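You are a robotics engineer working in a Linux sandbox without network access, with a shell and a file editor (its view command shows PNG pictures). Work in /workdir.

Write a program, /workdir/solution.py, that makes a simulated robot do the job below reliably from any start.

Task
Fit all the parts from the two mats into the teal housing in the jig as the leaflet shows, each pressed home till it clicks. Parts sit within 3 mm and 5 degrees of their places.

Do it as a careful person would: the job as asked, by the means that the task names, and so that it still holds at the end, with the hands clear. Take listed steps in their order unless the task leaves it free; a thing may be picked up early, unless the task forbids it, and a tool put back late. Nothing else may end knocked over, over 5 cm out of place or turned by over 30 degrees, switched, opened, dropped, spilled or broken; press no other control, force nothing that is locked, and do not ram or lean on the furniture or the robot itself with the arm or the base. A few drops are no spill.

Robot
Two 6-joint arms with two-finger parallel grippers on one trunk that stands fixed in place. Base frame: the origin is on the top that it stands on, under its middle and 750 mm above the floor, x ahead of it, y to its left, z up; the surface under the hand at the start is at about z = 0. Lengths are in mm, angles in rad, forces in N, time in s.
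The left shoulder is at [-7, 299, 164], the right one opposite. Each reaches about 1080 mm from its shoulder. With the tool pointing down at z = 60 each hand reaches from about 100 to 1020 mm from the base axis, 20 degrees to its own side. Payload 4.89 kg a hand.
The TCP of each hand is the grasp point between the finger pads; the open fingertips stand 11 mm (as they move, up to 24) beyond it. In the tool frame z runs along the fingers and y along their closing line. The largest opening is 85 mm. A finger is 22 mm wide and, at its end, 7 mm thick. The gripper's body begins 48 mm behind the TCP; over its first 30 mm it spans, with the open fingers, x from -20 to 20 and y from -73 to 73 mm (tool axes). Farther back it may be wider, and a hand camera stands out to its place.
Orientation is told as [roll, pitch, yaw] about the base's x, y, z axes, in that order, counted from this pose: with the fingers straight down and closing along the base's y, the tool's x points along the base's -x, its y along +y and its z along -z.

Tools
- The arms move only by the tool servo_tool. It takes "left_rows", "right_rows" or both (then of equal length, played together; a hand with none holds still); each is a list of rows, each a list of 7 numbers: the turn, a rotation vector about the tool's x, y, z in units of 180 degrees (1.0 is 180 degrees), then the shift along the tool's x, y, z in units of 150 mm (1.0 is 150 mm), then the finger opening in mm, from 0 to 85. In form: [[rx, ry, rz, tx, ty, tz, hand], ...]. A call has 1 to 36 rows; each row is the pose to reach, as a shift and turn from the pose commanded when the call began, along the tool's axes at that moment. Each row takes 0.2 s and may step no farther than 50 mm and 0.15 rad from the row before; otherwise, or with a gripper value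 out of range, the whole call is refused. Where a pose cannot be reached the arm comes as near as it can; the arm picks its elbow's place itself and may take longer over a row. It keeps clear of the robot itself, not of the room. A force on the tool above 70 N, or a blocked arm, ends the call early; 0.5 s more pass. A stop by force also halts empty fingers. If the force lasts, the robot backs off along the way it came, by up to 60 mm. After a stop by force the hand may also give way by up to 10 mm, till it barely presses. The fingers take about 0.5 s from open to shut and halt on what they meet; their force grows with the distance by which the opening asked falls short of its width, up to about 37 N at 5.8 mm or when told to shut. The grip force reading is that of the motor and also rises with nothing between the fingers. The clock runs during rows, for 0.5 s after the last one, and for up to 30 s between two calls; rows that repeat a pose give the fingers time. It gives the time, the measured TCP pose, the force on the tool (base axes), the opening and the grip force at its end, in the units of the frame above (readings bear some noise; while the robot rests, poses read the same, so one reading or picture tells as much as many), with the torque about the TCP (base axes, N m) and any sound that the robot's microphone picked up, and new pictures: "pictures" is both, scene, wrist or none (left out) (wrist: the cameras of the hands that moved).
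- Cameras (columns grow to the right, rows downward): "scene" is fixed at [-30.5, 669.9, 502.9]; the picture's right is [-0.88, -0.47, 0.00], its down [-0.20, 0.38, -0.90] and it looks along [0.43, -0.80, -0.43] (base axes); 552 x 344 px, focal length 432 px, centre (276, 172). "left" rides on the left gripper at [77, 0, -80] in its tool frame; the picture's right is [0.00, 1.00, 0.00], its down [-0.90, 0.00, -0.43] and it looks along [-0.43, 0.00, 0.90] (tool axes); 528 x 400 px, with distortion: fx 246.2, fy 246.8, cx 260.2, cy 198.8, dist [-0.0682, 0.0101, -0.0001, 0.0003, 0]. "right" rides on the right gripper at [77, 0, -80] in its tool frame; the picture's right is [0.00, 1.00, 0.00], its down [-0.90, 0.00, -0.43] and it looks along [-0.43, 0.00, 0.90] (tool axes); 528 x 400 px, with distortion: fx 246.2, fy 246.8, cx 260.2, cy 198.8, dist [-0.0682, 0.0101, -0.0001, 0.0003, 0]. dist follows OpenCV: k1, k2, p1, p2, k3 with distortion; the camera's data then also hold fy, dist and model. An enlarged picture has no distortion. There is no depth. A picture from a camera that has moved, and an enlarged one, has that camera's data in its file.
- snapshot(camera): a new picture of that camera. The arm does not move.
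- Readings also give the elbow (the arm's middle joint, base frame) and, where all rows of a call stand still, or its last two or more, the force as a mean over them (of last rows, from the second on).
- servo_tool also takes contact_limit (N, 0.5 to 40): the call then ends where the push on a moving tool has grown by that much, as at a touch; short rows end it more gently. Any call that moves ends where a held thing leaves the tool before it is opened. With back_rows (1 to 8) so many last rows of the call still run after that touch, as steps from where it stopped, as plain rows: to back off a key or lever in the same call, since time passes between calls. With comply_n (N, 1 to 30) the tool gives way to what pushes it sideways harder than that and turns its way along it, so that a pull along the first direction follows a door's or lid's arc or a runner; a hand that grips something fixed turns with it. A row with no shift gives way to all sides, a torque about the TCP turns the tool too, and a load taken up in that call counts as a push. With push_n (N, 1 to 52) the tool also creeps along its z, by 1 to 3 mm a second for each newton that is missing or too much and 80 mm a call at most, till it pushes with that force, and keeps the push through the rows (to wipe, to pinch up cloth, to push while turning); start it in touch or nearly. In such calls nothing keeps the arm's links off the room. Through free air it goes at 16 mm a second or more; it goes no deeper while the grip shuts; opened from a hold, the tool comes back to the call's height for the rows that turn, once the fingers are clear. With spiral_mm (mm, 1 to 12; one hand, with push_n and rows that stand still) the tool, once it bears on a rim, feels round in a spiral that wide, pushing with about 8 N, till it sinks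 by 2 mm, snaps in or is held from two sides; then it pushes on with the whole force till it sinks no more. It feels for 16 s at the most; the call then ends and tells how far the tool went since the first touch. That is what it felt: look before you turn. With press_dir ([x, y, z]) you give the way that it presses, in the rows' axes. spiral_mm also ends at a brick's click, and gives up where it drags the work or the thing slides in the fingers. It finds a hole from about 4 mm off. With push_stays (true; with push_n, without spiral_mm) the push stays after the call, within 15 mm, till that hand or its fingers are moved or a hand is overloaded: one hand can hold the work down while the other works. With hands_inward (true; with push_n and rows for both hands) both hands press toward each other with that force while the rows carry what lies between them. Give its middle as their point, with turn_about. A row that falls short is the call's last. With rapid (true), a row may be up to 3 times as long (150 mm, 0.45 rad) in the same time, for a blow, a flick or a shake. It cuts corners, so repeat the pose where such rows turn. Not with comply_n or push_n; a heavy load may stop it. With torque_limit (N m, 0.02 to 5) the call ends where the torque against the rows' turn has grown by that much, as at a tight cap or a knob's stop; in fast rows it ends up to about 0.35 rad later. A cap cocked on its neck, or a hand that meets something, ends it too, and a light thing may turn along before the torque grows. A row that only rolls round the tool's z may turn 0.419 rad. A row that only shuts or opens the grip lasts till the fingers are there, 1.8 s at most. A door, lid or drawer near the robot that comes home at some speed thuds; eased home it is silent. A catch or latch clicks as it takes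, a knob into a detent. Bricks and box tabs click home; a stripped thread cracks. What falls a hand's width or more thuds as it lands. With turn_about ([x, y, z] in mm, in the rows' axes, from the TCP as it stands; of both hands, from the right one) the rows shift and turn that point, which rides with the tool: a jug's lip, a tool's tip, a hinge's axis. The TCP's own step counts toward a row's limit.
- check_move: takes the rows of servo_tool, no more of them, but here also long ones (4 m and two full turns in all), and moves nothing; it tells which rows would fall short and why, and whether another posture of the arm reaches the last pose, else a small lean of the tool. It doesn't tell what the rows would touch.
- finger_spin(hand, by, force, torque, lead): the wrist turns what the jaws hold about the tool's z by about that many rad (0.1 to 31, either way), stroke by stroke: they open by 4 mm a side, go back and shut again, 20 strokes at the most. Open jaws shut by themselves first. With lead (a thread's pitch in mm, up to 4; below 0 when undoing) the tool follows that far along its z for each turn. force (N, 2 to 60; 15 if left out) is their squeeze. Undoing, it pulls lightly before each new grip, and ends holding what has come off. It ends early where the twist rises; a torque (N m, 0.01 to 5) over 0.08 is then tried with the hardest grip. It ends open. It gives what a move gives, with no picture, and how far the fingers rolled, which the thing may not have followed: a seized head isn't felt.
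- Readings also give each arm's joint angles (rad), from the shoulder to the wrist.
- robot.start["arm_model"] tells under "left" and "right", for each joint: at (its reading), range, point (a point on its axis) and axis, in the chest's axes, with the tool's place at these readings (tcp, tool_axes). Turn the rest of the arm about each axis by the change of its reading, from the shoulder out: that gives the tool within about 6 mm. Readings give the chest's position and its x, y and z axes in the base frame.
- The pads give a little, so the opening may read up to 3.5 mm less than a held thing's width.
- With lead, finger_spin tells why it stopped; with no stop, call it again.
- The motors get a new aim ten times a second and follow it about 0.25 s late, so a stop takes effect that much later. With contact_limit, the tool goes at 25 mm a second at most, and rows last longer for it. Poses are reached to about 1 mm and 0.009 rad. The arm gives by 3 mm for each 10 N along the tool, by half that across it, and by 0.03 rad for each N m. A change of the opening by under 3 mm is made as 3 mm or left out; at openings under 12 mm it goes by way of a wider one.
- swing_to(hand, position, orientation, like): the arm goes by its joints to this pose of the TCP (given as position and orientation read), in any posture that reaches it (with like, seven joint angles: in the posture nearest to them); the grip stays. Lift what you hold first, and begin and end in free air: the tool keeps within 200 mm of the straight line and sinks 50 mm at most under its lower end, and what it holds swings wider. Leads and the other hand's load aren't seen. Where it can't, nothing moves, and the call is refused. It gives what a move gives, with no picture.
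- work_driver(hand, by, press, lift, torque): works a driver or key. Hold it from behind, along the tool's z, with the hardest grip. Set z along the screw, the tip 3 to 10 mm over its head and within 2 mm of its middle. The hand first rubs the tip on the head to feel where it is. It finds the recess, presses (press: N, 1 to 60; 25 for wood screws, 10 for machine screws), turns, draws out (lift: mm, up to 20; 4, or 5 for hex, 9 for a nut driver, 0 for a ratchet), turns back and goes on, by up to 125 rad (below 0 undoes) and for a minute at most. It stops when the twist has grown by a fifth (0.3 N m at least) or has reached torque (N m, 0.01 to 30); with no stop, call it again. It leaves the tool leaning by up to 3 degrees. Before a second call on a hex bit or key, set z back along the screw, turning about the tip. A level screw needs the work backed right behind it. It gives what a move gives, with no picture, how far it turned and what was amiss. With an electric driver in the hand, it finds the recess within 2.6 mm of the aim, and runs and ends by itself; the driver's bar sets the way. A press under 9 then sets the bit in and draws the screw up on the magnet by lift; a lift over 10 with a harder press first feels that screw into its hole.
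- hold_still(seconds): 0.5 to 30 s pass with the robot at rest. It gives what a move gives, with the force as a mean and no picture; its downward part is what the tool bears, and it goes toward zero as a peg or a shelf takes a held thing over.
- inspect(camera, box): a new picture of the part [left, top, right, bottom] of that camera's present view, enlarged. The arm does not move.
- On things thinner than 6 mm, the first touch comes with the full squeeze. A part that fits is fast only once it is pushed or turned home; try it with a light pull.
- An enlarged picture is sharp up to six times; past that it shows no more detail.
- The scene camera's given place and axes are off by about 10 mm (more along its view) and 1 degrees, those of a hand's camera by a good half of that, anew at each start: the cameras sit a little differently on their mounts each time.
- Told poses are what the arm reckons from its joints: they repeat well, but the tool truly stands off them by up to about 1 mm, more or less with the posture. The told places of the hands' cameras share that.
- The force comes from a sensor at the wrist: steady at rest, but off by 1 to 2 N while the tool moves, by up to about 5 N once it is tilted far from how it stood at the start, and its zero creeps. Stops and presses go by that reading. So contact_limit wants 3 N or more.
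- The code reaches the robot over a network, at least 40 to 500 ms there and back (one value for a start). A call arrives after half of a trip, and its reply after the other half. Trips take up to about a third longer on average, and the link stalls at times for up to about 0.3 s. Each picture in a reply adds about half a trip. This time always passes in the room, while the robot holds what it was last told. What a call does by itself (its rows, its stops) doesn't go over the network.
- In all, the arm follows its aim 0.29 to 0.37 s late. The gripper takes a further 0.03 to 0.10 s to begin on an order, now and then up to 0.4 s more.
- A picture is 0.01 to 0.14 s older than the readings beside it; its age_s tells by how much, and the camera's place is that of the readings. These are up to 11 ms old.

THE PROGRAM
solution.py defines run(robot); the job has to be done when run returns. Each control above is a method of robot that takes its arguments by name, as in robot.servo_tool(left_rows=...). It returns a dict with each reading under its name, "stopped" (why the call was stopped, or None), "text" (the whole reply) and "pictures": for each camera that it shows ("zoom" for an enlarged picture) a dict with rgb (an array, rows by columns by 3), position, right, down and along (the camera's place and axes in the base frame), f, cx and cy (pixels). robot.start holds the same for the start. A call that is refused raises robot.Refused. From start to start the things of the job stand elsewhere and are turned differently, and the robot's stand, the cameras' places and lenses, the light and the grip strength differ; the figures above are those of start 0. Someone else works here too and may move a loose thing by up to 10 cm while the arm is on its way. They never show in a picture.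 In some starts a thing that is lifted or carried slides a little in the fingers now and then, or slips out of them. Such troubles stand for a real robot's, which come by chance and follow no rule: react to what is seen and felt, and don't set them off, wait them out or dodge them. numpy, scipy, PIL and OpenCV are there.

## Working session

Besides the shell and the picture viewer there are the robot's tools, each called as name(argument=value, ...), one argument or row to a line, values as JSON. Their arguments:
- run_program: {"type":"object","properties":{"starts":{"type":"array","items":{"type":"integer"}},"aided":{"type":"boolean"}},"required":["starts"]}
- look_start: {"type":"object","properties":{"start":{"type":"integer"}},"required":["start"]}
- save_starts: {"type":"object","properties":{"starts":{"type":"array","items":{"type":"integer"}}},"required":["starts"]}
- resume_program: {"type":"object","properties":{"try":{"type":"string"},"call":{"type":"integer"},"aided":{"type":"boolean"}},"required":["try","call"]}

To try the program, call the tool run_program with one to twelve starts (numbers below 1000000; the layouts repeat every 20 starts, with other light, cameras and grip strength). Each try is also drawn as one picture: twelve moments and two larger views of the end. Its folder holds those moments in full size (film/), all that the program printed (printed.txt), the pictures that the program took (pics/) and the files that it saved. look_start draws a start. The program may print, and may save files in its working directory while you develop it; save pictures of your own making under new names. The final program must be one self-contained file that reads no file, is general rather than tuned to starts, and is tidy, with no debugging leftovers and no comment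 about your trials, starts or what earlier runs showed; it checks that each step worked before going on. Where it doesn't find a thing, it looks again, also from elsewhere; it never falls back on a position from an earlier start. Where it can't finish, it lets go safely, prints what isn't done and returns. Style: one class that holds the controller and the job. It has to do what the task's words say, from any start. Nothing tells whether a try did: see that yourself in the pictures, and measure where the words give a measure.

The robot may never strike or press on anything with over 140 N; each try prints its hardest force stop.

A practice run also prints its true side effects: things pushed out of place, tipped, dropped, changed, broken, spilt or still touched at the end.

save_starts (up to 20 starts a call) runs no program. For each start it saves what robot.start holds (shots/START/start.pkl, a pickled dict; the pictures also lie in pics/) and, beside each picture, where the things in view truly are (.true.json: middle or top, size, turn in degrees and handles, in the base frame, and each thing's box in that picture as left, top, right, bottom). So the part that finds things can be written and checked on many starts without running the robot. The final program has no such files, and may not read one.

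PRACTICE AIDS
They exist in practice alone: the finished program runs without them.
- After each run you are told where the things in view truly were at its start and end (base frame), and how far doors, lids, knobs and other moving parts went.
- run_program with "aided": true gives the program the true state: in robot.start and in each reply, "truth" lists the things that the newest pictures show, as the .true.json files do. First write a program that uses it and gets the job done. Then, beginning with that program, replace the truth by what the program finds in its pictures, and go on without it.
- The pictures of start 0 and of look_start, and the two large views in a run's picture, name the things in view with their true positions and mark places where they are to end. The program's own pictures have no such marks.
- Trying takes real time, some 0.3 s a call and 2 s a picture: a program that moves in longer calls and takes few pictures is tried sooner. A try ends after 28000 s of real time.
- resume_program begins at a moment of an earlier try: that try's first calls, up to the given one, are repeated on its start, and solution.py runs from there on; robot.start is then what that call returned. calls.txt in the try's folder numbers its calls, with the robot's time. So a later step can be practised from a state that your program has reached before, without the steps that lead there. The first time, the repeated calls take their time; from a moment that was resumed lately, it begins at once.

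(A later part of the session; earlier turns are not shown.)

View /workdir/dev/a.png

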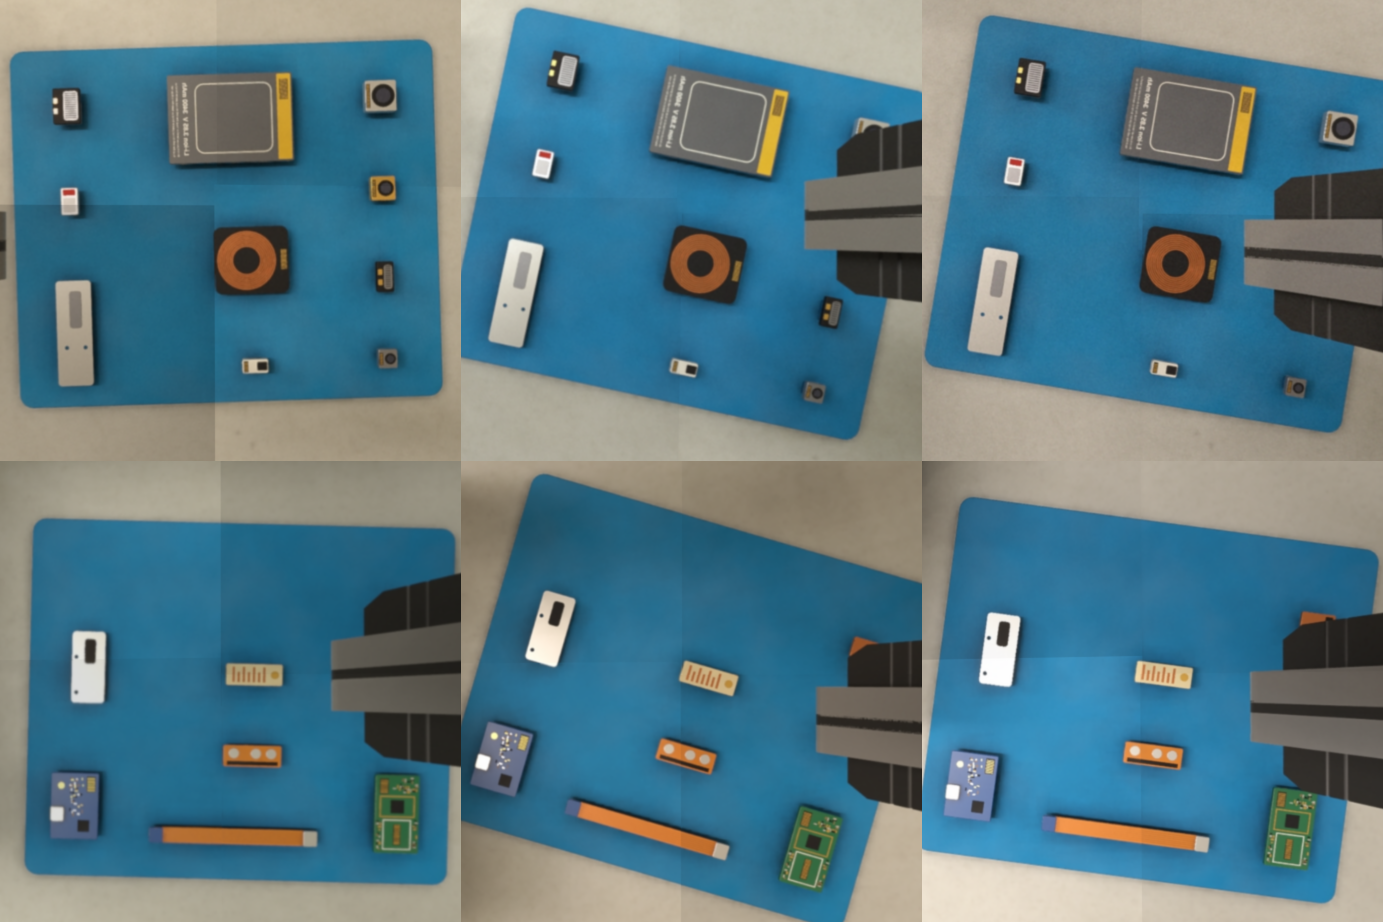

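```bash
cd /workdir; cat src/20_vision.py
```

```text
    # ---------------------------------------------------------------- geometry

    @staticmethod
    def pose(position=(0, 0, 0), turn=(0, 0, 0)):
        """A 4 x 4 pose from a position and a rotation vector."""
        pose = np.eye(4)
        pose[:3, :3] = cv2.Rodrigues(np.array(turn, float))[0]
        pose[:3, 3] = position
        return pose

    @staticmethod
    def carry(pose, points):
        return np.asarray(points, float) @ pose[:3, :3].T + pose[:3, 3]

    @staticmethod
    def turn_of(pose):
        return Rotation.from_matrix(pose[:3, :3]).as_rotvec()

    @staticmethod
    def heading(pose):
        return np.arctan2(pose[1, 0], pose[0, 0])

    @staticmethod
    def lean(pose):
        return np.arccos(min(1.0, abs(pose[2, 2])))

    def raised(self, pose, height):
        return self.pose((0, 0, height)) @ pose

    def level(self, pose):
        return self.pose(pose[:3, 3], (0, 0, self.heading(pose)))

    @staticmethod
    def corners(size, margin=0.0):
        return np.array([[a * (size[0] / 2 + margin), b * (size[1] / 2 + margin), 0]
                         for a in (-1, 1) for b in (-1, 1)])

    # ------------------------------------------------------------- edge models

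    @staticmethod
    def rim(shape, step, levels=(0, 0), weight=1.0):
        """Edge samples of a rounded rectangle (x, y, length, width, corner radius).

        A row holds x, y, the edge's height when its side is hidden and when it faces the
        camera, the outward normal, the colour step going outward (zero: any) and a weight.
        """
        centre, size, corner = np.array(shape[:2]), np.array(shape[2:4]), shape[4]
        if 2 * corner >= size.max():
            angles = np.linspace(0, 2 * np.pi, int(np.clip(6 * corner, 9, 29)), endpoint=False)
            normals = np.c_[np.cos(angles), np.sin(angles)]
            points = size[0] / 2 * normals
        else:
            points, normals = [], []
            for normal in np.array([[1, 0], [0, 1], [-1, 0], [0, -1]]):
                along = np.abs(normal[::-1])
                span = size @ along / 2 - corner - 0.35
                for place in np.linspace(-span, span, int(np.clip(3 * span ** 0.5, 1, 12))):
                    points.append(normal * size / 2 + along * place * (span > 0.5))
                    normals.append(normal)
        step = np.array(step, float) / max(np.linalg.norm(step), 1)
        return np.array([[*(centre + point), *levels, *normal, *step, weight]
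                         for point, normal in zip(points, normals)])

    def mark_edges(self, colour, marks):
        """Edge samples of flat marks, each drawn over the ones before it."""
        edges = []
        for index, (*shape, name, height) in enumerate(marks):
            below = colour
            for x, y, length, width, _, other, _ in marks[:index]:
                if (2 * abs(shape[0] - x) + shape[2] < length + 0.1
                        and 2 * abs(shape[1] - y) + shape[3] < width + 0.1):
                    below = other
            step = np.subtract(COLOURS[below], COLOURS[name]) if name else (0, 0, 0)
            edges.append(self.rim(shape, step, (height, 0)))
        return np.vstack(edges)

    def housing_edges(self):
        """The rims of the wall and of the pockets that are still empty."""
        top = (HOUSING[2] - 0.1,) * 2
        edges = [self.rim(RELIEF[2][:5], COLOURS['teal'], top)]
        for part in self.parts:
            if part.place[2] == 0 and part.name not in self.fitted:
                pocket = self.rim((*part.place[:2], *(part.size[:2] + POCKET_PLAY), 1.2),
                                  COLOURS['white'], (RIB_TOP, 0))
                pocket[:, 4:6] *= -1
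                edges.append(pocket)
        return np.vstack(edges)

    # ------------------------------------------------------------------ vision

    def eye(self, view, offset=None):
        """The true camera pose and focal length of a view."""
        offset = self.offsets[view.hand] if offset is None else offset
        return view.camera @ self.pose(offset[:3], offset[3:6]), view.focal * (1 + offset[6])

    def project(self, view, points, offset=None):
        camera, focal = self.eye(view, offset)
        seen = (points - camera[:3, 3]) @ camera[:3, :3]
        return seen[..., :2] / np.maximum(seen[..., 2:], 1) * focal + view.centre

    def visible_rim(self, edges, view, pose):
        """The model points that form the edges in this view, and the camera in the model."""
        camera = self.carry(np.linalg.inv(pose), self.eye(view)[0][:3, 3])
        facing = ((camera[:2] - edges[:, :2]) * edges[:, 4:6]).sum(1) > 0
        return np.c_[edges[:, :2], np.where(facing, edges[:, 3], edges[:, 2])], camera

    def flatten(self, view, plane, half, scale):
        """The view redrawn on a plane, rows along its y, with the mask of what it covers."""
        ticks = np.arange(-half, half + 1) / scale
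        x, y = np.meshgrid(ticks, ticks)
        spots = self.project(view, self.carry(plane, np.dstack([x, y, 0 * x]))).astype(np.float32)
        shrink = view.focal / np.linalg.norm(view.camera[:3, 3] - plane[:3, 3]) / scale
        image = cv2.GaussianBlur(view.image, (0, 0), max(0.3, 0.45 * shrink))
        covered = np.all((spots > 0) & (spots < np.array(image.shape[1::-1]) - 1), axis=2)
        return cv2.remap(image, spots, None, cv2.INTER_LINEAR, None, cv2.BORDER_REPLICATE), covered

    def search(self, edges, view, plane, extent, sweep, count=1, finest=4.0):
        """The best (score, pose) pairs for a model shifted and turned within a plane."""
        radius = np.linalg.norm(edges[:, :2], axis=1).max()
        scale = min(max(45 / radius, 1.0), finest)
        reach, border = int(extent * scale), int(1.15 * radius * scale) + 8
        image, covered = self.flatten(view, plane, reach + border, scale)
        gx, gy = (cv2.Sobel(image, -1, *axis, scale=0.125) for axis in ((1, 0), (0, 1)))
        gain = covered / (np.sqrt((gx ** 2 + gy ** 2).sum(2)) + 4)
        gx, gy = (g * gain[..., None].astype(np.float32) for g in (gx, gy))

        @cache
        def response(sector, *step):
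            slope = gx * np.float32(np.cos(sector * np.pi / 8)) \
                + gy * np.float32(np.sin(sector * np.pi / 8))
            fit = slope @ np.float32(step) if any(step) else np.sqrt((slope ** 2).sum(2))
            fit = cv2.blur(cv2.dilate(fit * np.abs(fit), np.ones((3, 3))), (3, 3))
            return (100 * fit).astype(np.int16)

        edges = edges[::1 + len(edges) // 140]
        side, found = 2 * reach + 1, []
        steps = int(np.ceil(sweep * radius * scale / 2.5))
        for turn in np.linspace(-sweep, sweep, 2 * steps + 1):
            spin = self.pose(turn=(0, 0, turn))
            points, camera = self.visible_rim(edges, view, plane @ spin)
            points += (points - camera) * points[:, 2:] / (camera[2] - points[:, 2:])
            cells = np.rint(self.carry(spin, points)[:, :2] * scale).astype(int) + border
            sectors = np.rint((np.arctan2(edges[:, 5], edges[:, 4]) + turn) * 8 / np.pi) % 16
            score = np.zeros((side, side), np.int16)
            for (u, v), sector, edge in zip(cells.clip(0, 2 * border), sectors, edges):
                score += response(sector, *edge[6:9].round(1))[v:v + side, u:u + side]
            for _ in range(count):
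                _, best, _, cell = cv2.minMaxLoc(score)
                shift = self.pose((*((np.array(cell) - reach) / scale), 0))
                found.append((best / 100 / len(edges), plane @ shift @ spin))
                cv2.circle(score, cell, int(6 * scale), -1e3, -1)
        peaks = []
        for score, pose in sorted(found, key=lambda item: -item[0]):
            if len(peaks) < count and all(np.linalg.norm(pose[:3, 3] - other[:3, 3]) > 5
                                          for _, other in peaks):
                peaks.append((score, pose))
        return peaks

    def match(self, edges, view, pose, reach):
        """Find each edge sample in the picture, within reach pixels of where the pose puts it."""
        points, _ = self.visible_rim(edges, view, pose)
        normals = np.c_[edges[:, 4:6], 0 * edges[:, 0]]
        spots, outside, beside = (self.project(view, self.carry(pose, points + 0.1 * step))
                                  for step in (0, normals, np.cross(normals, (0, 0, 1))))
        along = (beside - spots) / np.linalg.norm(beside - spots, axis=1, keepdims=True)
        across = along[:, ::-1] * (1, -1)
        across *= np.sign(((outside - spots) * across).sum(1, keepdims=True))
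        ticks = np.arange(-2 * reach - 2, 2 * reach + 3) / 2
        line = spots[:, None] + ticks[:, None] * across[:, None]
        profile = sum(cv2.remap(view.image, (line + k * along[:, None]).astype(np.float32), None,
                                cv2.INTER_CUBIC) for k in (-1.5, 0, 1.5)) / 3
        slope = profile[:, 2:] - profile[:, :-2]
        strength = np.where(edges[:, 6:9].any(1)[:, None], (slope * edges[:, None, 6:9]).sum(2),
                            np.linalg.norm(slope, axis=2))
        before, here, after = strength[:, :-2], strength[:, 1:-1], strength[:, 2:]
        merit = here * (here >= before) * (here > after) / (1 + (ticks[2:-2] / reach) ** 2 * 3)
        pick = np.arange(len(edges)), merit.argmax(1)
        bend = np.minimum(before[pick] - 2 * here[pick] + after[pick], -1e-6)
        shift = ticks[2:-2][pick[1]] + 0.25 * (before[pick] - after[pick]) / bend
        shown = np.all((spots > 4) & (spots < np.array(view.image.shape[1::-1]) - 5), axis=1)
        good = shown & (merit[pick] > 0) & (here[pick] > 4)
        close = np.abs(shift) < 0.8 + 0.6 * np.linalg.norm(outside - spots, axis=1)
        return Record(view=view, points=points[good], across=across[good],
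                      spots=(spots + shift[:, None] * across)[good],
                      share=(good & close).sum() / max(shown.sum(), 0.6 * len(edges)),
                      good=good, close=close,  #DBG
                      weights=(edges[:, 9] * np.minimum(1, here[pick] / 20))[good] / PIXEL_NOISE)

    def misfit(self, match, pose, offset=None, size=1.0):
        spots = self.project(match.view, self.carry(pose, match.points * size), offset)
        return ((spots - match.spots) * match.across).sum(1) * match.weights

    @staticmethod
    def solve(residuals, state, tolerances=(10, 3, 1)):
        """Robust Gauss-Newton steps on residuals given in standard deviations."""
        for tolerance in tolerances:
            base = residuals(state)
            slopes = np.array([residuals(state + step) - base
                               for step in 1e-4 * np.eye(len(state))]).T / 1e-4
            change = np.zeros(len(state))
            for _ in range(5):
                trust = (1 + ((base + slopes @ change) / tolerance) ** 2) ** -0.5
                change = np.linalg.lstsq(slopes * trust[:, None], -base * trust, rcond=None)[0]
            state = state + change
        return state

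    def refine(self, edges, views, pose, spread, expected=None):
        """Fit a pose to the edges in the views; gives it and the share of edges that agree.

        The spread tells how far, in the model's own axes, it may differ from the expected pose.
        """
        expected = pose if expected is None else expected
        radius = np.linalg.norm(edges[:, :2], axis=1).mean()
        spread = np.r_[spread, 0.0005 + 0.015 / radius]
        change = np.linalg.inv(expected) @ pose
        state = np.r_[change[:3, 3], self.turn_of(change), 0] / spread

        def unpack(state):
            change = state * spread
            return expected @ self.pose(change[:3], change[3:6]), None, 1 + change[6]

        for reach in (5, 3, 2):
            matches = [self.match(edges, view, pose, reach) for view in views]
            state = self.solve(
                lambda s: np.concatenate([self.misfit(m, *unpack(s)) for m in matches] + [s]), state)
            pose = unpack(state)[0]
        return pose, min(self.match(edges, view, pose, 2).share for view in views)

    def locate(self, edges, view, planes, extent, sweep, spread):
        """Search a view in several planes and refine the best find."""
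        _, pose = max((self.search(edges, view, plane, extent, sweep)[0] for plane in planes),
                      key=lambda peak: peak[0])
        pose, _ = self.refine(edges, [view], pose, spread)
        return self.refine(edges, [view], pose, spread)

    @staticmethod
    def camera_pose(picture):
        pose = np.eye(4)
        axes = np.array([picture['right'], picture['down'], picture['along']]).T
        pose[:3, :3] = Rotation.from_matrix(axes).as_matrix()
        pose[:3, 3] = picture['position']
        return pose

    def photo(self, hand, points):
        """An enlarged picture that takes in these points as far as the camera sees them."""
        lens = self.lenses[hand]
        planned = Record(hand=hand, camera=self.tool(hand) @ self.mounts[hand], focal=1, centre=0)
        rays = self.project(planned, points).clip(-1.2, 1.2)
        rays *= 1 + lens['dist'][0] * (rays ** 2).sum(1, keepdims=True)
        size = np.array(lens['rgb'].shape[1::-1])
        spots = (rays * lens['f'] + (lens['cx'], lens['cy'])).clip(0, size)
        half = size * max(1 / 12, (np.ptp(spots, axis=0) / size).max() / 2)
        middle = ((spots.min(0) + spots.max(0)) / 2).clip(half, size - half)
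        box = [int(round(value)) for value in (*(middle - half), *(middle + half))]
        picture = self.robot.inspect(camera=hand, box=box)['pictures']['zoom']
        camera = self.camera_pose(picture)
        self.dbg_pictures += 1  #DBG
        return Record(hand=hand, camera=camera, tool=camera @ np.linalg.inv(self.mounts[hand]),
                      rgb=picture['rgb'], number=self.dbg_pictures,  #DBG
                      focal=picture['f'], centre=np.array([picture['cx'], picture['cy']]) - 0.5,
                      image=cv2.GaussianBlur(picture['rgb'].astype(np.float32), (0, 0), 0.7))

    @staticmethod
    def stitch(views):
        """One view from several enlarged ones that were taken from the same place."""
        focal = views[0].focal
        rays = np.array([(corner - view.centre) / view.focal for view in views
                         for corner in (0, np.array(view.image.shape[1::-1]))])
        centre, size = -rays.min(0) * focal, (np.ptp(rays, axis=0) * focal).astype(int)
        image = np.full((*size[::-1], 3), 128, np.float32)
        for view in views:
            zoom = focal / view.focal
            cv2.warpAffine(view.image, np.c_[zoom * np.eye(2), centre - zoom * view.centre],
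                           size, image, borderMode=cv2.BORDER_TRANSPARENT)
        return Record(hand=views[0].hand, camera=views[0].camera, focal=focal, centre=centre,
                      image=image)
```

```bash
cd /workdir; cat src/30_motion.py
```

```text
    # ------------------------------------------------------------------ motion

    def tool(self, hand):
        turn = Rotation.from_euler('xyz', self.reading[hand + '_orientation']).as_rotvec()
        return self.pose(self.reading[hand + '_position'], turn) @ DOWN

    def upright(self, position, yaw, pitch=0.0):
        return self.pose(position, (0, 0, yaw)) @ self.pose(turn=(0, pitch, 0)) @ DOWN

    def at_height(self, pose, height):
        return self.raised(pose, height - pose[2, 3])

    def base(self, hand):
        return np.array(self.robot.start['arm_model'][hand]['point'][0][:2])

    def wrist(self, hand, pose):
        """The bearing of the arm for a tool pose, and the hand's twist against that bearing."""
        x, y = pose[:2, 3] - self.base(hand)
        offset = np.arcsin(min(1.0, WRIST_OFFSET / np.hypot(x, y)))
        bearing = np.arctan2(y, x) + (offset if hand == 'left' else -offset)
        return bearing, (self.heading(pose @ DOWN) - bearing + np.pi) % (2 * np.pi) - np.pi

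    def path(self, hand, goals, stride, swing):
        """Poses along straight lines through the goals, turning the way the wrist can go."""
        poses = [self.aims[hand]]
        for goal in goals:
            start = poses[-1]
            yaw = sum(self.wrist(hand, goal)) - sum(self.wrist(hand, start))
            tilt = self.turn_of(np.linalg.inv(self.pose(turn=(0, 0, yaw)) @ start) @ goal)
            shift = goal[:3, 3] - start[:3, 3]
            count = int(np.ceil(max(np.linalg.norm(shift) / stride,
                                    (abs(yaw) + np.linalg.norm(tilt)) / swing, 1)))
            for share in np.arange(1, count + 1) / count:
                pose = self.pose(turn=(0, 0, yaw * share)) @ start @ self.pose(turn=tilt * share)
                pose[:3, 3] = start[:3, 3] + shift * share
                poses.append(pose)
        return poses[1:]

    def rows(self, hand, poses, opening):
        steps = [np.linalg.inv(self.aims[hand]) @ pose for pose in poses]
        return {hand + '_rows': [[*(self.turn_of(step) / np.pi).tolist(),
                                  *(step[:3, 3] / 150).tolist(), float(opening)] for step in steps]}

    def reachable(self, hand, *goals):
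        rows = self.rows(hand, self.path(hand, goals, 400, 1.2), self.openings[hand])
        try:
            return 'fall short' not in self.robot.check_move(**rows)['text']
        except self.robot.Refused:
            return False

    def move(self, hand, *goals, opening=None, stride=45, swing=0.14, pause=0, **limits):
        """Servo through the goals; tells whether the hand got there without being stopped."""
        if opening is not None:
            self.openings[hand] = float(np.clip(opening, 0, 85))
        poses = self.path(hand, goals or [self.aims[hand]], stride, swing)
        poses += poses[-1:] * pause
        for first in range(0, len(poses), 36):
            piece = poses[first:first + 36]
            self.reading = self.robot.servo_tool(**self.rows(hand, piece, self.openings[hand]),
                                                 **limits)
            self.dbg_move(hand, piece)  #DBG
            miss = np.linalg.inv(piece[-1]) @ self.tool(hand)
            shift, turn = miss[:3, 3], self.turn_of(miss)
            off = max(np.linalg.norm(shift) / 1.3, np.linalg.norm(turn) / 0.012)
            share = 1 if off > 1 or self.reading['stopped'] else 0.2
            self.aims[hand] = piece[-1] @ self.pose(share * shift, share * turn)
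            if self.reading['stopped'] or off > 4:
                return False
        return True

    def lift(self, hand, height, **options):
        return self.move(hand, self.raised(self.aims[hand], height), **options)

    def route(self, hand, goal):
        """Waypoints that lead to a goal at travelling height or above."""
        start = self.aims[hand]
        waypoints = [self.at_height(pose, TRAVEL) for pose in (start, goal)
                     if pose[2, 3] < TRAVEL - 2]
        return waypoints + [goal]

    def travel(self, hand, goal, **options):
        return self.move(hand, *self.route(hand, goal), pause=1, **options)

    def tucked(self, hand, swing):
        """A high pose close to the arm's own axis, swung outward from straight ahead."""
        side = 1 if hand == 'left' else -1
        turn = self.pose((*self.base(hand), 0), (0, 0, side * swing))
        return turn @ self.upright((140, -side * WRIST_OFFSET, 680), 0)

    def park(self, hand):
        """Swing an arm round to the back, which also takes its shoulder out of the way."""
        if hand not in self.parked:
            self.lift(hand, max(0, 180 - self.aims[hand][2, 3]))
            self.move(hand, *(self.tucked(hand, swing) for swing in np.linspace(0, 2.85, 22)))
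            self.parked.add(hand)

    def use(self, hand):
        """Make this the working hand and put the other one out of its way."""
        self.park(HANDS[hand == 'left'])
        if hand in self.parked:
            self.move(hand, *(self.tucked(hand, swing) for swing in np.linspace(2.85, 0, 22)))
            self.parked.remove(hand)

    def settle(self, hand, goal, tolerance):
        """Come down on a goal again and again until the fingertips stand right on it.

        The joints stop anywhere within their resolution, so each new approach is a new chance.
        """
        tips = (0, 0, self.tip(self.openings[hand]))
        x, y = goal[:2, 3] - self.base(hand)
        across = np.array([-y, x, 0]) / np.hypot(x, y)
        for attempt in range(16):
            error = self.carry(self.tool(hand), tips) - self.carry(goal, tips)
            slack = 1 + attempt / 12
            if np.linalg.norm(error[:2]) < tolerance * slack and abs(error[2]) < 0.35 * slack:
                break
            aim = self.pose(-0.3 * error) @ self.aims[hand]
            hops = [self.raised(aim, 3 + attempt % 3)]
            if abs(error @ across) > 0.7 * tolerance:
                above = self.raised(aim, 9)
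                hops = [above, self.pose((2 + attempt % 3) * across) @ above, above, above]
            if not self.move(hand, *hops, aim, stride=5):
                return False
        self.dbg('   settle', attempt, error)  #DBG
        return True

    def force(self, hand):
        return self.reading[hand + '_contact_force'][2]

    def viewpoint(self, hand, point, distance, pitch=0.0, yaws=()):
        """Move the camera to about straight above a point; tells whether that could be done."""
        now = self.heading(self.aims[hand] @ DOWN)
        for yaw in (*yaws, *(now + np.pi / 4 * np.array([0, 1, -1, 2, -2, 3, -3, 4]))):
            camera = self.upright((0, 0, 0), yaw, pitch) @ self.mounts[hand]
            behind = 0.08 * distance * np.array([np.cos(yaw), np.sin(yaw), 0])
            goal = self.upright(point + (0, 0, distance) - behind - camera[:3, 3], yaw, pitch)
            if self.reachable(hand, *self.route(hand, goal)):
                return self.travel(hand, goal)
        return False

    # --------------------------------------------------------------- clearance

    @staticmethod
    def tip(opening):
        return float(np.interp(opening, *TIP_REACH))

    def finger_points(self, *openings):
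        """Points on the lower end of both fingers, in the tool's frame."""
        pad = [(x, y, 0) for x in np.linspace(-11, 11, 15) for y in np.linspace(0, 7, 6)]
        flanks = [(x, y, -z) for x in (-11, 11) for y in (0, 3.5, 7) for z in (2, 4, 7, 10)]
        back = [(x, y, -6.5) for x in np.linspace(-8, 8, 9) for y in (9, 11, 13)]
        return np.vstack([(np.array(pad + flanks + back) + (0, opening / 2, self.tip(opening)))
                          * (1, side, 1) for opening in openings for side in (1, -1)])

    @staticmethod
    def stamp(relief, shape, top):
        x, y, length, width, corner = shape
        ticks = np.arange(len(relief)) / RELIEF_SCALE - RELIEF_SPAN
        dx = np.maximum(np.abs(ticks - x) - length / 2 + corner, 0)
        dy = np.maximum(np.abs(ticks - y) - width / 2 + corner, 0)
        relief[np.hypot(dx[:, None], dy) <= corner] = top

    def stamp_part(self, relief, part):
        x, y, top = part.home[:3, 3]
        self.stamp(relief, (x, y, *part.size[:2], 0), top)
        for dx, dy, length, width, _, _, height in part.marks:
            if height > 1:
                self.stamp(relief, (x + dx, y + dy, length, width, 0), top + height)

    @staticmethod
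    def padded(relief, margin):
        cells = 2 * int(margin * RELIEF_SCALE) + 1
        return cv2.dilate(relief, cv2.getStructuringElement(cv2.MORPH_ELLIPSE, (cells, cells)))

    @staticmethod
    def clearance(relief, points):
        """How far the lowest of these points, in the housing's frame, is above the relief."""
        cells = np.rint((points[:, :2] + RELIEF_SPAN) * RELIEF_SCALE).astype(int)
        return (points[:, 2] - relief[tuple(cells.clip(0, len(relief) - 1).T)]).min()

    def drop_height(self, part, grasp, width, relief):
        """How far above its home a held part must stay for the fingers to open freely."""
        fingers = self.finger_points(width - 1, width + 6)
        free = self.clearance(relief, self.carry(part.home @ grasp, fingers))
        return max(0.7 - free, REST_HEIGHT + 0.7)

    def grips(self, part, depth):
        """Ways to hold a part, as (cost, tool pose in its frame, width), the best first."""
        relief, options = self.padded(self.relief, 1.0), []
        for quarter, offset in product(range(4), (0, 2, -2, 4, -4, 6, -6)):
            width, length = part.size[1 - quarter % 2], part.size[quarter % 2]
            if width < 78:
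                grasp = (self.pose(turn=(0, 0, quarter * np.pi / 2))
                         @ self.pose((offset, 0, self.tip(width) - depth)) @ DOWN)
                cost = (self.drop_height(part, grasp, width, relief) + 0.15 * abs(offset)
                        + 0.02 * width + 0.03 * max(0, length - 22))
                options.append((cost, grasp, width))
        return sorted(options, key=lambda option: option[0])

    def pokes(self, part, lying, spot=(0, 0), openings=(0,)):
        """Ways to put the fingertips on a part and on nothing else, where it lies and at home.

        Each is a cost, the tool's pose in the part's frame and the opening.
        """
        others, own = self.padded(self.relief, 1.0) + 0.4, np.zeros_like(self.relief)
        self.stamp_part(own, part)
        others[own > 0] = 0
        own = self.padded(own, 1.0)
        shifts = sorted((shift for shift in product(range(-4, 5), repeat=2)
                         if np.all(np.abs(shift) <= part.size[:2] / 5)), key=np.linalg.norm)
        options = []
        for opening, quarter, pitch in product(openings, range(4), PITCHES):
            if opening and (pitch or opening > part.size[1 - quarter % 2] - 10):
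                continue
            fingers = self.finger_points(opening)
            turned = self.upright((0, 0, 0), quarter * np.pi / 2, pitch)
            turned = turned @ self.pose((11 * np.sign(pitch), 0, -self.tip(opening)))
            for shift in shifts:
                poke = self.pose((*np.add(spot, shift), 0)) @ turned
                if all(self.clearance(relief, self.carry(pose @ poke, fingers)) > -0.05 for
                       relief, pose in ((others, part.home), (own, part.home), (others, lying))):
                    cost = 10 * abs(pitch) + 0.6 * np.linalg.norm(shift) - 0.1 * opening
                    options.append((cost, poke, opening))
                    break
        return options
```

```bash
cd /workdir; cat src/40_job.py
```

```text
    # ------------------------------------------------------- finding the bench

    def overview(self, hand, y):
        """A wide picture of the table in front of the robot, around this y."""
        self.use(hand)
        point = np.array([280, y, 0])
        if not self.viewpoint(hand, point, 430, 0.2, [0]):
            return None
        return self.photo(hand, point + self.corners((800, 1000)))

    def find_jig(self):
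        """The rough pose of the housing."""
        edges = np.vstack([self.rim(JIG_PLATE, (1, 1, 1)), self.mark_edges('black', JIG_MARKS)])
        middle = np.mean([self.aims[hand][1, 3] for hand in HANDS])
        for y in middle + np.array([0, 300, -300, 600, -600]):
            hand = 'left' if y > -100 else 'right'
            view = self.overview(hand, y)
            if view is None:
                continue
            plane = self.pose((300, y, HOUSING_FLOOR))
            score, jig = self.search(edges, view, plane, 230, np.pi / 2, finest=0.5)[0]
            self.dbg('jig', score, jig[:3, 3], self.heading(jig))  #DBG
            if score > 0.45 and self.viewpoint(hand, jig[:3, 3], 260, 0.3, [0]):
                view = self.photo(hand, self.carry(jig, self.corners(HOUSING, 35)))
                planes = [self.raised(jig, rise) @ self.pose(turn=(0, 0, turn))
                          for rise in (-12, -4, 4, 12) for turn in (0, np.pi)]
                pose, share = self.locate(self.housing_edges(), view, planes, 35, 0.08,
                                          (9, 9, 9, 0.02, 0.02, 0.05))
                self.dbg('housing', share, pose[:3, 3], self.heading(pose))  #DBG
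                if share > 0.6:
                    return self.at_height(self.level(pose), HOUSING_FLOOR)
        raise RuntimeError('the housing was not found')

    def calibrate(self, hand, rough):
        """Find where this hand's camera truly sits and where the hand feels the housing."""
        self.use(hand)
        edges, matches, yaws = self.housing_edges(), [], set()
        for quarter, pitch, ahead, height in ((0, 0.44, 35, 100), (0, 0, 0, 65), (1, 0, 0, 52),
                                              (1, 0, 70, 52), (0, 0, 55, 75), (-1, 0, 70, 52),
                                              (-1, 0, 0, 52)):
            yaw = self.wrist(hand, rough @ DOWN)[1]
            yaw = (quarter - round(yaw / np.pi * 2)) * np.pi / 2
            goal = rough @ self.pose(turn=(0, 0, yaw)) @ self.upright((ahead, 0, height), 0, pitch)
            if not (self.reachable(hand, goal) and self.travel(hand, goal, opening=85)):
                continue
            view = self.photo(hand, self.carry(rough, self.corners(HOUSING, 14)))
            planes = [self.raised(rough, rise) for rise in range(-21, 22, 3)]
            pose, share = self.locate(edges, view, planes, 35, 0.05, (9, 9, 9, 0.03, 0.03, 0.03))
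            self.dbg('  cal', hand, quarter, share, pose[:3, 3])  #DBG
            if share > 0.6:
                matches.append(self.match(edges, view, pose, 2))
                yaws.add(quarter)
        if len(matches) < 4 or len(yaws) < 2:
            return

        def adjust(floor, doubt):
            def residuals(state):
                slips = state[13:].reshape(-1, 3)
                misfits = [self.misfit(match, rough @ self.pose(state[7:10] + slip, state[10:13]),
                                       state[:7]) for match, slip in zip(matches, slips)]
                priors = [*(30 * slips.ravel()), 3000 * state[6], (state[9] - floor) / doubt]
                return np.concatenate(misfits + [priors])

            state = np.zeros(13 + 3 * len(matches))
            for tolerances in ((1e3, 1e3, 30), (10, 3, 3)):
                state = self.solve(residuals, state, tolerances)
            self.offsets[hand] = state[:7]
            self.housings[hand] = rough @ self.pose(state[7:10], state[10:13])
            self.dbg('  offsets', state[:3], state[3:7] * 1000, self.housings[hand][:3, 3], state[10:13] * 1000, np.median(np.abs(residuals(state))), np.abs(state[13:]).max())  #DBG

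        adjust(0, 1.0)
        floor = self.feel_floor(hand)
        if floor is not None:
            adjust(floor - rough[2, 3], 0.003)

    def feel_floor(self, hand):
        """Touch the housing's floor in its largest pocket; gives its height."""
        pocket = max(self.parts, key=lambda part: part.size[:2].prod())
        point = self.carry(self.housings[hand], pocket.place)
        yaw = self.heading(self.aims[hand] @ DOWN)
        self.travel(hand, self.upright(point + (0, 0, self.tip(0) + 4), yaw), opening=0)
        self.lift(hand, -8, stride=0.4, contact_limit=4)
        self.dbg('  touch', self.tool(hand)[:3, 3], self.force(hand))  #DBG
        floor = self.tool(hand)[2, 3] - self.tip(0) if self.reading['stopped'] else None
        self.lift(hand, 30)
        return floor

    def scan(self, hand, point):
        """Keep a detailed picture of the table around a point, to look for parts in."""
        self.use(hand)
        point = np.array([*point[:2], SUPPORTS[0]])
        if not self.viewpoint(hand, point - (40, 0, 0), 420, 0.25, [0]):
            return
        tiles = [point + shift + self.corners((170, 200)) for shift in self.corners((160, 190))]
        view = self.stitch([self.photo(hand, tile) for tile in tiles])
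        view.point = point
        self.dbg_scan(view)  #DBG
        self.scans = [view] + [old for old in self.scans if np.linalg.norm(old.point - point) > 120]

    def scan_mats(self):
        """Find the blue mats beside the housing and scan each of them."""
        y = next(iter(self.housings.values()))[1, 3]
        for side in (1, -1):
            hand = self.hands_for(np.array([330, y + 230 * side]))[0]
            view = self.overview(hand, y + 230 * side)
            if view is None:
                continue
            plane = self.pose((280, y + 230 * side, SUPPORTS[1]))
            image, covered = self.flatten(view, plane, 120, 0.5)
            blue = covered & (image[..., 2] > 1.6 * image[..., 0] + 10)
            _, _, stats, middles = cv2.connectedComponentsWithStats(blue.astype(np.uint8))
            if len(stats) > 1:
                middle = middles[1 + stats[1:, cv2.CC_STAT_AREA].argmax()]
                plane = plane @ self.pose((*(2 * (middle - 120)), 0))
            self.dbg('mat', plane[:3, 3])  #DBG
            self.scan(hand, plane[:3, 3])

    def hands_for(self, point):
        """The hands that can work at the housing, the best one for this point first."""
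        side = 'left' if point[1] > next(iter(self.housings.values()))[1, 3] else 'right'
        return sorted(self.housings, key=lambda hand: (
            np.linalg.norm(point[:2] - self.base(hand)) < BLIND_RADIUS, hand != side))

    # ----------------------------------------------------------- finding parts

    def look_at(self, hand, part, guess, planes, extent, sweep, yaws=()):
        """Locate a part from close above; gives its pose and the view, or None."""
        radius = np.linalg.norm(part.size[:2]) / 2
        distance = max(TRAVEL + 80 - guess[2, 3], 3.2 * (radius + 6))
        if not self.viewpoint(hand, guess[:3, 3], distance, 0, yaws):
            return None
        view = self.photo(hand, self.carry(guess, self.corners(part.size, 0.8 * extent)))
        pose, share = self.locate(part.edges, view, planes, extent, sweep,
                                  (3, 3, 0.7, 0.02, 0.02, 0.1))
        self.dbg_look('  look', part, view, pose, share)  #DBG
        return Record(hand=hand, pose=pose, view=view) if share > 0.6 else None

    def find_loose(self, part):
        """Look for a part in the scans and check the likeliest places from close up."""
        peaks = [peak for view in self.scans for peak in self.search(
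            part.edges, view, self.pose(view.point + (0, 0, part.size[2])), 190, np.pi, 2, 2.2)]
        peaks.sort(key=lambda peak: -peak[0])
        self.dbg('  peaks', *['%.2f(%d,%d)' % (s, *p[:2, 3]) for s, p in peaks[:3]])  #DBG
        for _, guess in peaks[:2]:
            for hand in self.hands_for(guess[:2, 3])[:1]:
                self.use(hand)
                planes = [self.at_height(guess, support + part.size[2]) for support in SUPPORTS]
                found = self.look_at(hand, part, guess, planes, 12, 0.25)
                if found:
                    return found
        return None

    def find(self, part):
        found = self.find_loose(part)
        if not found:
            self.scan_mats()
            found = self.find_loose(part)
        return found

    # ---------------------------------------------------------- handling parts

    def pick(self, part, found):
        """Take a part up; gives the tool's pose in the part's frame and the grip's width."""
        hand, pose = found.hand, self.level(found.pose)
        home = self.housings[hand] @ part.home

        def effort(option):
            twists = [self.wrist(hand, frame @ option[1])[1] for frame in (pose, home)]
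            return option[0] + 0.1 * np.abs(twists).max() + 10 * (np.abs(twists).max() > 2.9)

        for _, grasp, width in sorted(self.grips(part, GRIP_DEPTH), key=effort):
            above = self.at_height(pose @ grasp, TRAVEL)
            if self.reachable(hand, above, pose @ grasp, above,
                              self.at_height(home @ grasp, TRAVEL), home @ grasp):
                break
        else:
            return None
        self.travel(hand, above, opening=width + 8)
        view = self.photo(hand, self.carry(pose, self.corners(part.size, 5)))
        seen, share = self.locate(part.edges, view, [pose], 3, 0.03, (1, 1, 0.5, 0.01, 0.01, 0.02))
        self.dbg_look('  again', part, view, seen, share)  #DBG
        if share < 0.55:
            return None
        pose, share = self.refine(part.edges, [found.view, view], seen, (1, 1, 1, 0.01, 0.01, 0.02))
        self.dbg('  both', pose[:3, 3], pose[2, 3] - part.size[2], self.turn_of(pose) * 1000, share, 'grasp', grasp[:3, 3], width)  #DBG
        tops = np.add(SUPPORTS, part.size[2] + self.housings[hand][2, 3] - HOUSING_FLOOR)
        rise = tops[np.abs(tops - pose[2, 3]).argmin()] - pose[2, 3]
        pose = self.raised(self.level(pose), 0.6 * rise * (abs(rise) < 2))
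        goal = pose @ grasp
        self.move(hand, self.raised(goal, 9))
        if not (self.move(hand, goal, stride=2, contact_limit=5) and self.settle(hand, goal, 0.4)):
            self.lift(hand, 30)
            return None
        grasp = np.linalg.inv(pose) @ self.tool(hand)
        self.move(hand, opening=width + 2)
        self.move(hand, opening=width - 4.5, pause=2)
        self.dbg('  grip', self.reading[hand + '_opening'], self.reading[hand + '_gripper_force'], self.reading[hand + '_contact_force'])  #DBG
        self.lift(hand, 12, stride=4)
        if not self.holding(hand, width):
            self.move(hand, opening=width + 8)
            return None
        return Record(hand=hand, grasp=grasp, width=width)

    def holding(self, hand, width):
        return (self.reading[hand + '_opening'] > width - 3.2
                and self.reading[hand + '_gripper_force'] > 8)

    def look_in_hand(self, part, held):
        """Measure how the part sits between the fingers; tells whether it was seen."""
        hand = held.hand
        expected = self.tool(hand) @ np.linalg.inv(held.grasp)
        view = self.photo(hand, self.carry(expected, self.corners(part.size, 5)))
        expected = view.tool @ np.linalg.inv(held.grasp)
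        spread = (0.4, 0.4, 0.3, 0.02, 0.02, 0.02)
        pose, _ = self.locate(part.edges, view, [expected], 6, 0.1, spread)
        pose, share = self.refine(part.edges, [view], pose, spread, expected)
        self.dbg_look('  inhand', part, view, pose, share, expected)  #DBG
        if share > 0.5:
            held.grasp = np.linalg.inv(pose) @ view.tool
        return share > 0.5

    def set_down(self, part, held):
        """Carry a part over its place and let it go just above it."""
        hand = held.hand
        home = self.housings[hand] @ part.home
        relief = self.padded(self.relief, 1.0)
        height = self.drop_height(part, held.grasp, held.width, relief)
        self.travel(hand, self.raised(home, height + 9) @ held.grasp)
        if not self.holding(hand, held.width):
            return False
        self.look_in_hand(part, held)
        height = self.drop_height(part, held.grasp, held.width, relief)
        goal = self.raised(home, height) @ held.grasp
        self.move(hand, self.raised(goal, 9))
        self.move(hand, goal, stride=2, contact_limit=5)
        self.dbg('  lower', height, self.reading['stopped'])  #DBG
        self.settle(hand, goal, 0.25)
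        self.dbg('  release', np.linalg.inv(home) @ self.tool(hand) @ np.linalg.inv(held.grasp), self.reading[hand + '_contact_force'])  #DBG
        self.move(hand, opening=held.width + 5, pause=2)
        return True

    def look_in_housing(self, hand, part):
        """Locate a part at or near its place, with its error and its corners' distance from home."""
        home = self.housings[hand] @ part.home
        rest = self.raised(home, REST_HEIGHT)
        found = self.look_at(hand, part, rest, [rest], 9, 0.3)
        if found:
            found.error = np.linalg.inv(home) @ found.pose
            corners = self.corners(part.size)
            found.miss = np.linalg.norm((self.carry(found.error, corners) - corners)[:, :2], axis=1).max()
            self.dbg('  lies', found.error, 'miss', found.miss)  #DBG
        return found

    def hover(self, hand, pose, options):
        """Bring the fingertips over a part by the easiest poke; gives the tool's goal on it."""
        twist = self.wrist(hand, self.aims[hand])[1]
        for _, poke, opening in sorted(options, key=lambda option: option[0] + 0.1 * abs(
                self.wrist(hand, pose @ option[1])[1] - twist)):
            goal = pose @ poke
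            if self.reachable(hand, *self.route(hand, goal)):
                self.dbg('  poke', poke[:3, 3], self.lean(poke), opening)  #DBG
                return goal if self.travel(hand, self.raised(goal, 12), opening=opening) else None
        return None

    def slide(self, part, found, wiggle):
        """Slide a part that lies askew into its place under the lightly pressing fingertips."""
        hand, pose = found.hand, self.level(found.pose)
        home = self.housings[hand] @ part.home
        goal = self.hover(hand, pose, self.pokes(part, part.home @ self.level(found.error),
                                                 openings=(0, 12, 24, 36)))
        if goal is None:
            return
        self.move(hand, self.raised(goal, 2 + 12 * self.lean(found.pose)), stride=3, contact_limit=4)
        self.move(hand, pause=4, push_n=3)
        start = np.linalg.inv(pose) @ self.aims[hand]
        home = self.at_height(self.level(home), pose[2, 3])
        ring = [(np.cos(angle), np.sin(angle), 0) for angle in np.arange(7) * np.pi / 3]
        sway = 2 / np.linalg.norm(part.size[:2])
        shifts = [self.pose(wiggle * np.array(step), (0, 0, wiggle * sway * (-1) ** index))
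                  for index, step in enumerate(ring if wiggle else [])]
        self.move(hand, *(home @ shift @ start for shift in (np.eye(4), *shifts, np.eye(4))),
                  stride=1.5, swing=0.02, pause=1, push_n=3)
        self.dbg('  slid', np.linalg.inv(home @ start) @ self.tool(hand), np.array(self.reading[hand + '_contact_force']), self.reading.get('heard', ''))  #DBG
        self.lift(hand, 15, stride=4)

    def press(self, hand, part, spot):
        """Press on a part with the shut fingers; tells whether it clicked."""
        home = self.housings[hand] @ part.home
        goal = self.hover(hand, home, self.pokes(part, part.home, spot))
        if goal is None:
            return False
        above = self.raised(goal, REST_HEIGHT + 2.5)
        self.move(hand, above, stride=3)
        self.settle(hand, above, 0.5)
        idle, clicked = self.force(hand), False
        trace = []  #DBG
        for _ in range(14):
            self.lift(hand, -1.5, stride=0.75)
            clicked |= 'snap' in self.reading.get('heard', '')
            trace.append('%.1f:%.0f%s' % (self.tool(hand)[2, 3] - goal[2, 3], self.force(hand) - idle, self.reading.get('heard', '')))  #DBG
            if clicked or self.force(hand) - idle > 27:
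                break
        self.dbg('  press', *trace, 'c%d' % self.robot.calls)  #DBG
        self.lift(hand, 25, stride=5)
        return clicked

    def seat(self, hand, part):
        """Set right a part that lies at its place and press it home; tells whether it clicked."""
        tolerance, wiggle = 1.4, 0
        for attempt in range(7):
            found = self.look_in_housing(hand, part)
            if not found:
                return False
            if found.miss > tolerance or wiggle:
                self.slide(part, found, wiggle)
                tolerance += 0.3
                if not wiggle:
                    continue
            if self.press(hand, part, (0, 0)):
                self.look_in_housing(hand, part)
                return True
            wiggle = 1.0
        return False

    def fit(self, part):
        for _ in range(3):
            found = self.find(part)
            held = found and self.pick(part, found)
            if held and self.set_down(part, held):
                return self.seat(held.hand, part)
        return False

    def run(self):
        rough = self.find_jig()
        for hand in sorted(HANDS, key=lambda hand: hand in self.parked):
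            self.calibrate(hand, rough)
        self.scan_mats()
        self.dbg_state()  #DBG
        for part in self.parts:
            self.dbg('==', part.name, self.reading['clock'], 'c%d' % self.robot.calls)  #DBG
            done = self.fit(part)
            self.dbg('RESULT', part.name, done)  #DBG
            self.fitted.append(part.name)
            self.stamp_part(self.relief, part)
        for hand in HANDS:
            self.park(hand)
```

```bash
cd /workdir; cat src/80_debug.py src/90_tail.py; for f in dev/build.sh dev/ed.py dev/sum.sh dev/brief.sh dev/v.py dev/show.py dev/jig.py dev/e2.py; do echo "--- $f"; cat $f; done; nproc; free -g
```

```text
    dbg_pictures = 0

    def dbg(self, *items):
        out = []
        with np.printoptions(precision=2, suppress=True):
            for x in items:
                if isinstance(x, np.ndarray) and x.shape == (4, 4):
                    x = '%s deg%s' % (x[:3, 3].round(2), np.degrees(self.turn_of(x)).round(1))
                elif isinstance(x, (float, np.floating)):
                    x = '%.2f' % x
                out.append(str(x))
        with open('log.txt', 'a') as f:
            print(*out, file=f)

    def dbg_move(self, hand, piece):
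        r = self.reading
        extra = {k: v for k, v in r.items() if not k.startswith(('left', 'right', 'chest')) and k not in ('text', 'clock', 'stopped', 'pictures', 'truth')}
        if r['stopped'] or (extra and extra != {'heard': 'snap'}):
            self.dbg('    !', 'c%d' % self.robot.calls, (r['stopped'] or '')[:75], {k[:40]: str(v)[:90] for k, v in extra.items() if not k.startswith('stopped')})

    def dbg_scan(self, view):
        import pickle
        pickle.dump(Record(**{**vars(view), 'image': view.image.astype(np.uint8), 'offset': self.offsets[view.hand]}), open('scan%03d.pkl' % self.dbg_pictures, 'wb'))

    def dbg_state(self):
        import pickle
        pickle.dump(dict(start=self.robot.start, offsets=self.offsets, housings=self.housings), open('state.pkl', 'wb'))

    def dbg_look(self, tag, part, view, pose, share, expected=None):
        import pickle
        self.dbg(tag, '#%d c%d' % (view.number, self.robot.calls), share, pose if expected is None else np.linalg.inv(expected) @ pose)
        d = {k: v for k, v in vars(view).items() if k not in ('image', 'rgb')}
        pickle.dump(dict(d, png=cv2.imencode('.png', view.rgb)[1], offset=self.offsets[view.hand], part=part.name, pose=pose, tag=tag.strip(), share=share, expected=expected, housing=self.housings.get(view.hand)), open('v%03d.pkl' % view.number, 'wb'))


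class Counted:
    def __init__(self, robot, start=None, calls=0):
        self.real, self.start, self.calls, self.Refused = robot, start or robot.start, calls, robot.Refused

    def __getattr__(self, name):
        self.calls += 1
        return getattr(self.real, name)


def restore(robot, run, call, fitted, active=None):
    import pickle, glob
    run = glob.glob('/workdir/runs/%s*' % run)[0]
    state = pickle.load(open(run + '/state.pkl', 'rb'))
    self = Assembler(Counted(robot, state['start'], call))
    self.reading = robot.start
    self.aims = {hand: self.tool(hand) for hand in HANDS}
    self.openings = {hand: min(85.0, self.reading[hand + '_opening']) for hand in HANDS}
    self.offsets, self.housings = state['offsets'], state['housings']
    self.parked = {h for h in HANDS if self.aims[h][2, 3] > 600 and self.aims[h][0, 3] < 100}
    for f in sorted(glob.glob(run + '/scan*.pkl'))[:2]:
        view = pickle.load(open(f, 'rb'))
        view.image = view.image.astype(np.float32)
        self.scans.append(view)
    for part in self.parts[:fitted]:
        self.fitted.append(part.name)
        self.stamp_part(self.relief, part)
    return self, {part.name: part for part in self.parts}


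def run(robot):
    robot = Counted(robot)  #DBG
    Assembler(robot).run()
--- dev/build.sh
#!/bin/bash
cd /workdir
if [ "$1" = final ]; then
  cat $(ls src/[0-9]*.py | grep -v debug) | grep -v '#DBG' > solution.py
elif [ -n "$1" ]; then
  cat src/[0-8]*.py "$1" > solution.py
else
  cat src/[0-9]*.py > solution.py
fi
python3 -m py_compile solution.py && wc -l solution.py
--- dev/ed.py
def sub(path, old, new, count=1):
    path='/workdir/src/'+path
    s=open(path).read()
    assert s.count(old)>=1, ('missing', old[:80])
    assert count!=1 or s.count(old)==1, ('ambiguous', old[:80])
    open(path,'w').write(s.replace(old,new))
def method(path, name, text):
    """replace a whole method (with decorators) by text ('' deletes it)"""
    import re
    path='/workdir/src/'+path
    L=open(path).read().split('\n')
    i=[k for k,l in enumerate(L) if l.startswith('    def %s('%name)]
    assert len(i)==1,(name,i)
    a=b=i[0]
    while L[a-1].startswith('    @'): a-=1
    b+=1
    while b<len(L) and (L[b].startswith('        ') or L[b]==''): b+=1
    L[a:b]=(text.strip('\n').split('\n')+['']) if text else []
    open(path,'w').write('\n'.join(L))
--- dev/sum.sh
#!/bin/bash
# events only: dev/sum.sh <run prefixes>
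for p in "$@"; do for d in /workdir/runs/$p*; do echo "### $d $(grep -c 'RESULT.*True' $d/log.txt) ok"
awk '/^==/{part=$0} /RESULT.*False|^    !|slid|Error|Traceback|^mat|not done|^jig|^housing|offsets/{ if (part!=last) print part; last=part; print }' $d/log.txt | sed -e 's/  */ /g' | cut -c1-120; done; done
--- dev/brief.sh
#!/bin/bash
# compact log: dev/brief.sh <run prefix> [from-part regex]
f=$(ls -d /workdir/runs/$1*)/log.txt
grep -v -e '  cal ' -e 'settle [0-5] ' -e '  peaks' -e ' again #' -e 'lower .* None' -e '  look #' -e 'release' $f | sed -e 's/  */ /g' | cut -c1-150 | sed -n "/${2:-.}/,\$p"
--- dev/v.py
import sys,pickle,time,json,glob,os
src=''.join(open(f).read() for f in sorted(glob.glob('/workdir/src/[0-9]*.py')))
exec(compile(src,'/workdir/solution.py','exec'))
np.set_printoptions(precision=2,suppress=True,linewidth=170)
A=Assembler(Record(start=pickle.load(open('/workdir/shots/0/start.pkl','rb'))))
PT={p.name:p for p in A.parts}
def vload(path):
    d=Record(**pickle.load(open(path,'rb'))); d.rgb=cv2.imdecode(d.png,1); d.image=cv2.GaussianBlur(d.rgb.astype(np.float32),(0,0),.7); A.offsets[d.hand]=d.offset; return d
def overlay(view,edges,pose,text=''):
    im=view.rgb[...,::-1].copy(); m=A.match(edges,view,pose,2)
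    uv=A.project(view,A.carry(pose,A.visible_rim(edges,view,pose)[0]))
    for p,g in zip(uv,m.good&m.close):
        if np.abs(p).max()<2000: cv2.circle(im,(int(p[0]*16),int(p[1]*16)),20,(0,255,0) if g else (255,0,255),-1,cv2.LINE_AA,4)
    im=im[::-1,::-1].copy(); cv2.putText(im,text,(4,18),0,.6,(0,255,255),2); return im
def sheet(ims,cols,path='/workdir/dev/a.png',scale=1):
    ims=[cv2.resize(i,None,fx=scale,fy=scale,interpolation=cv2.INTER_AREA) for i in ims]
    H=max(i.shape[0] for i in ims);W=max(i.shape[1] for i in ims)
    ims=[np.pad(i,((0,H-i.shape[0]),(0,W-i.shape[1]),(0,0))) for i in ims]
    while len(ims)%cols: ims.append(ims[0]*0)
    cv2.imwrite(path,np.vstack([np.hstack(ims[i:i+cols]) for i in range(0,len(ims),cols)]))
--- dev/show.py
exec(open('/workdir/dev/v.py').read())
run=glob.glob('/workdir/runs/%s*'%sys.argv[1])[0]; cols=int(sys.argv[2]); sc=float(sys.argv[3]); ims=[]
for a in sys.argv[4:]:
    for f in ([f'{run}/v{int(a):03d}.pkl'] if a.isdigit() else sorted(glob.glob(run+'/v*.pkl'))):
        v=vload(f)
        if a.isdigit() or v.tag==a or v.part==a: ims.append(overlay(v,PT[v.part].edges,v.pose,f'{v.number} {v.tag} {v.share:.2f}'))
sheet(ims,cols,scale=sc)
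--- dev/jig.py
exec(open('/workdir/dev/v.py').read())
def pv(f):
    c=json.load(open(f[:-4]+'.json')); rgb=cv2.imread(f)[...,::-1].copy()
    return Record(hand='left',camera=A.camera_pose(c),focal=c['f'],centre=np.array([c['cx'],c['cy']])-.5,rgb=rgb,image=cv2.GaussianBlur(rgb.astype(np.float32),(0,0),.7))
if __name__=='__main__':
    ims=[]
    for n,y in ((1,-70),(2,-20),(3,-120),(10,-120)):
        v=pv(sorted(glob.glob(f'/workdir/runs/020_start{n}/pics/*zoom.png'))[1])
        im,_=A.flatten(v,A.pose((308,y,11.5)),300,2.4); im=im[110:-110].astype(np.uint8)[...,::-1].copy()
        for (x,yy,l,w,*_) in [JIG_PLATE]+JIG_MARKS:
            cv2.rectangle(im,(int(300+2.4*(x-l/2)),int(190+2.4*(yy-w/2))),(int(300+2.4*(x+l/2)),int(190+2.4*(yy+w/2))),(0,255,255),1)
        ims.append(im)
    sheet(ims,2)
--- dev/e2.py

def run(robot):
    self, P = restore(robot, '013', 162, 0, 'right')
    hand, part = 'right', P['mainboard']
    home = self.housings[hand] @ part.home
    for it in range(2):
        found = self.look_in_housing(hand, part)
        if it and abs(self.heading(found.error)) < 0.02: break
        op = 24
        rel = self.upright((0, 0, self.tip(op)), 0)
        goal = self.level(found.pose) @ rel
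        self.travel(hand, self.raised(goal, 10), opening=op)
        self.move(hand, self.raised(goal, 1.5), stride=3)
        def show(t): self.dbg(t, np.linalg.inv(home @ rel) @ self.tool(hand), np.array(self.reading[hand + '_contact_force']), self.reading[hand + '_opening'], self.reading.get('heard'), self.reading['clock'])
        show('above')
        self.move(hand, pause=4, push_n=3)
        show('touch')
        print(self.reading['text'][:300])
        shift = home @ np.linalg.inv(self.level(found.pose))
        target = self.at_height(shift @ self.aims[hand], self.aims[hand][2, 3])
        poses = [self.pose(turn=(0,0,0))]
        start = self.aims[hand]
        step = np.linalg.inv(start) @ target
        rows = [start @ self.pose(step[:3, 3] * s, self.turn_of(step) * s) for s in (.2, .4, .6, .8, 1)]
        self.move(hand, *rows, pause=1, push_n=3)
        show('dragged')
        self.lift(hand, 15, stride=4)
    self.press(hand, part, (0, 0))
    self.look_in_housing(hand, part)
2
               total        used        free      shared  buff/cache   available
Mem:               3           0           3           0           0           3
Swap:              0           0           0
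```

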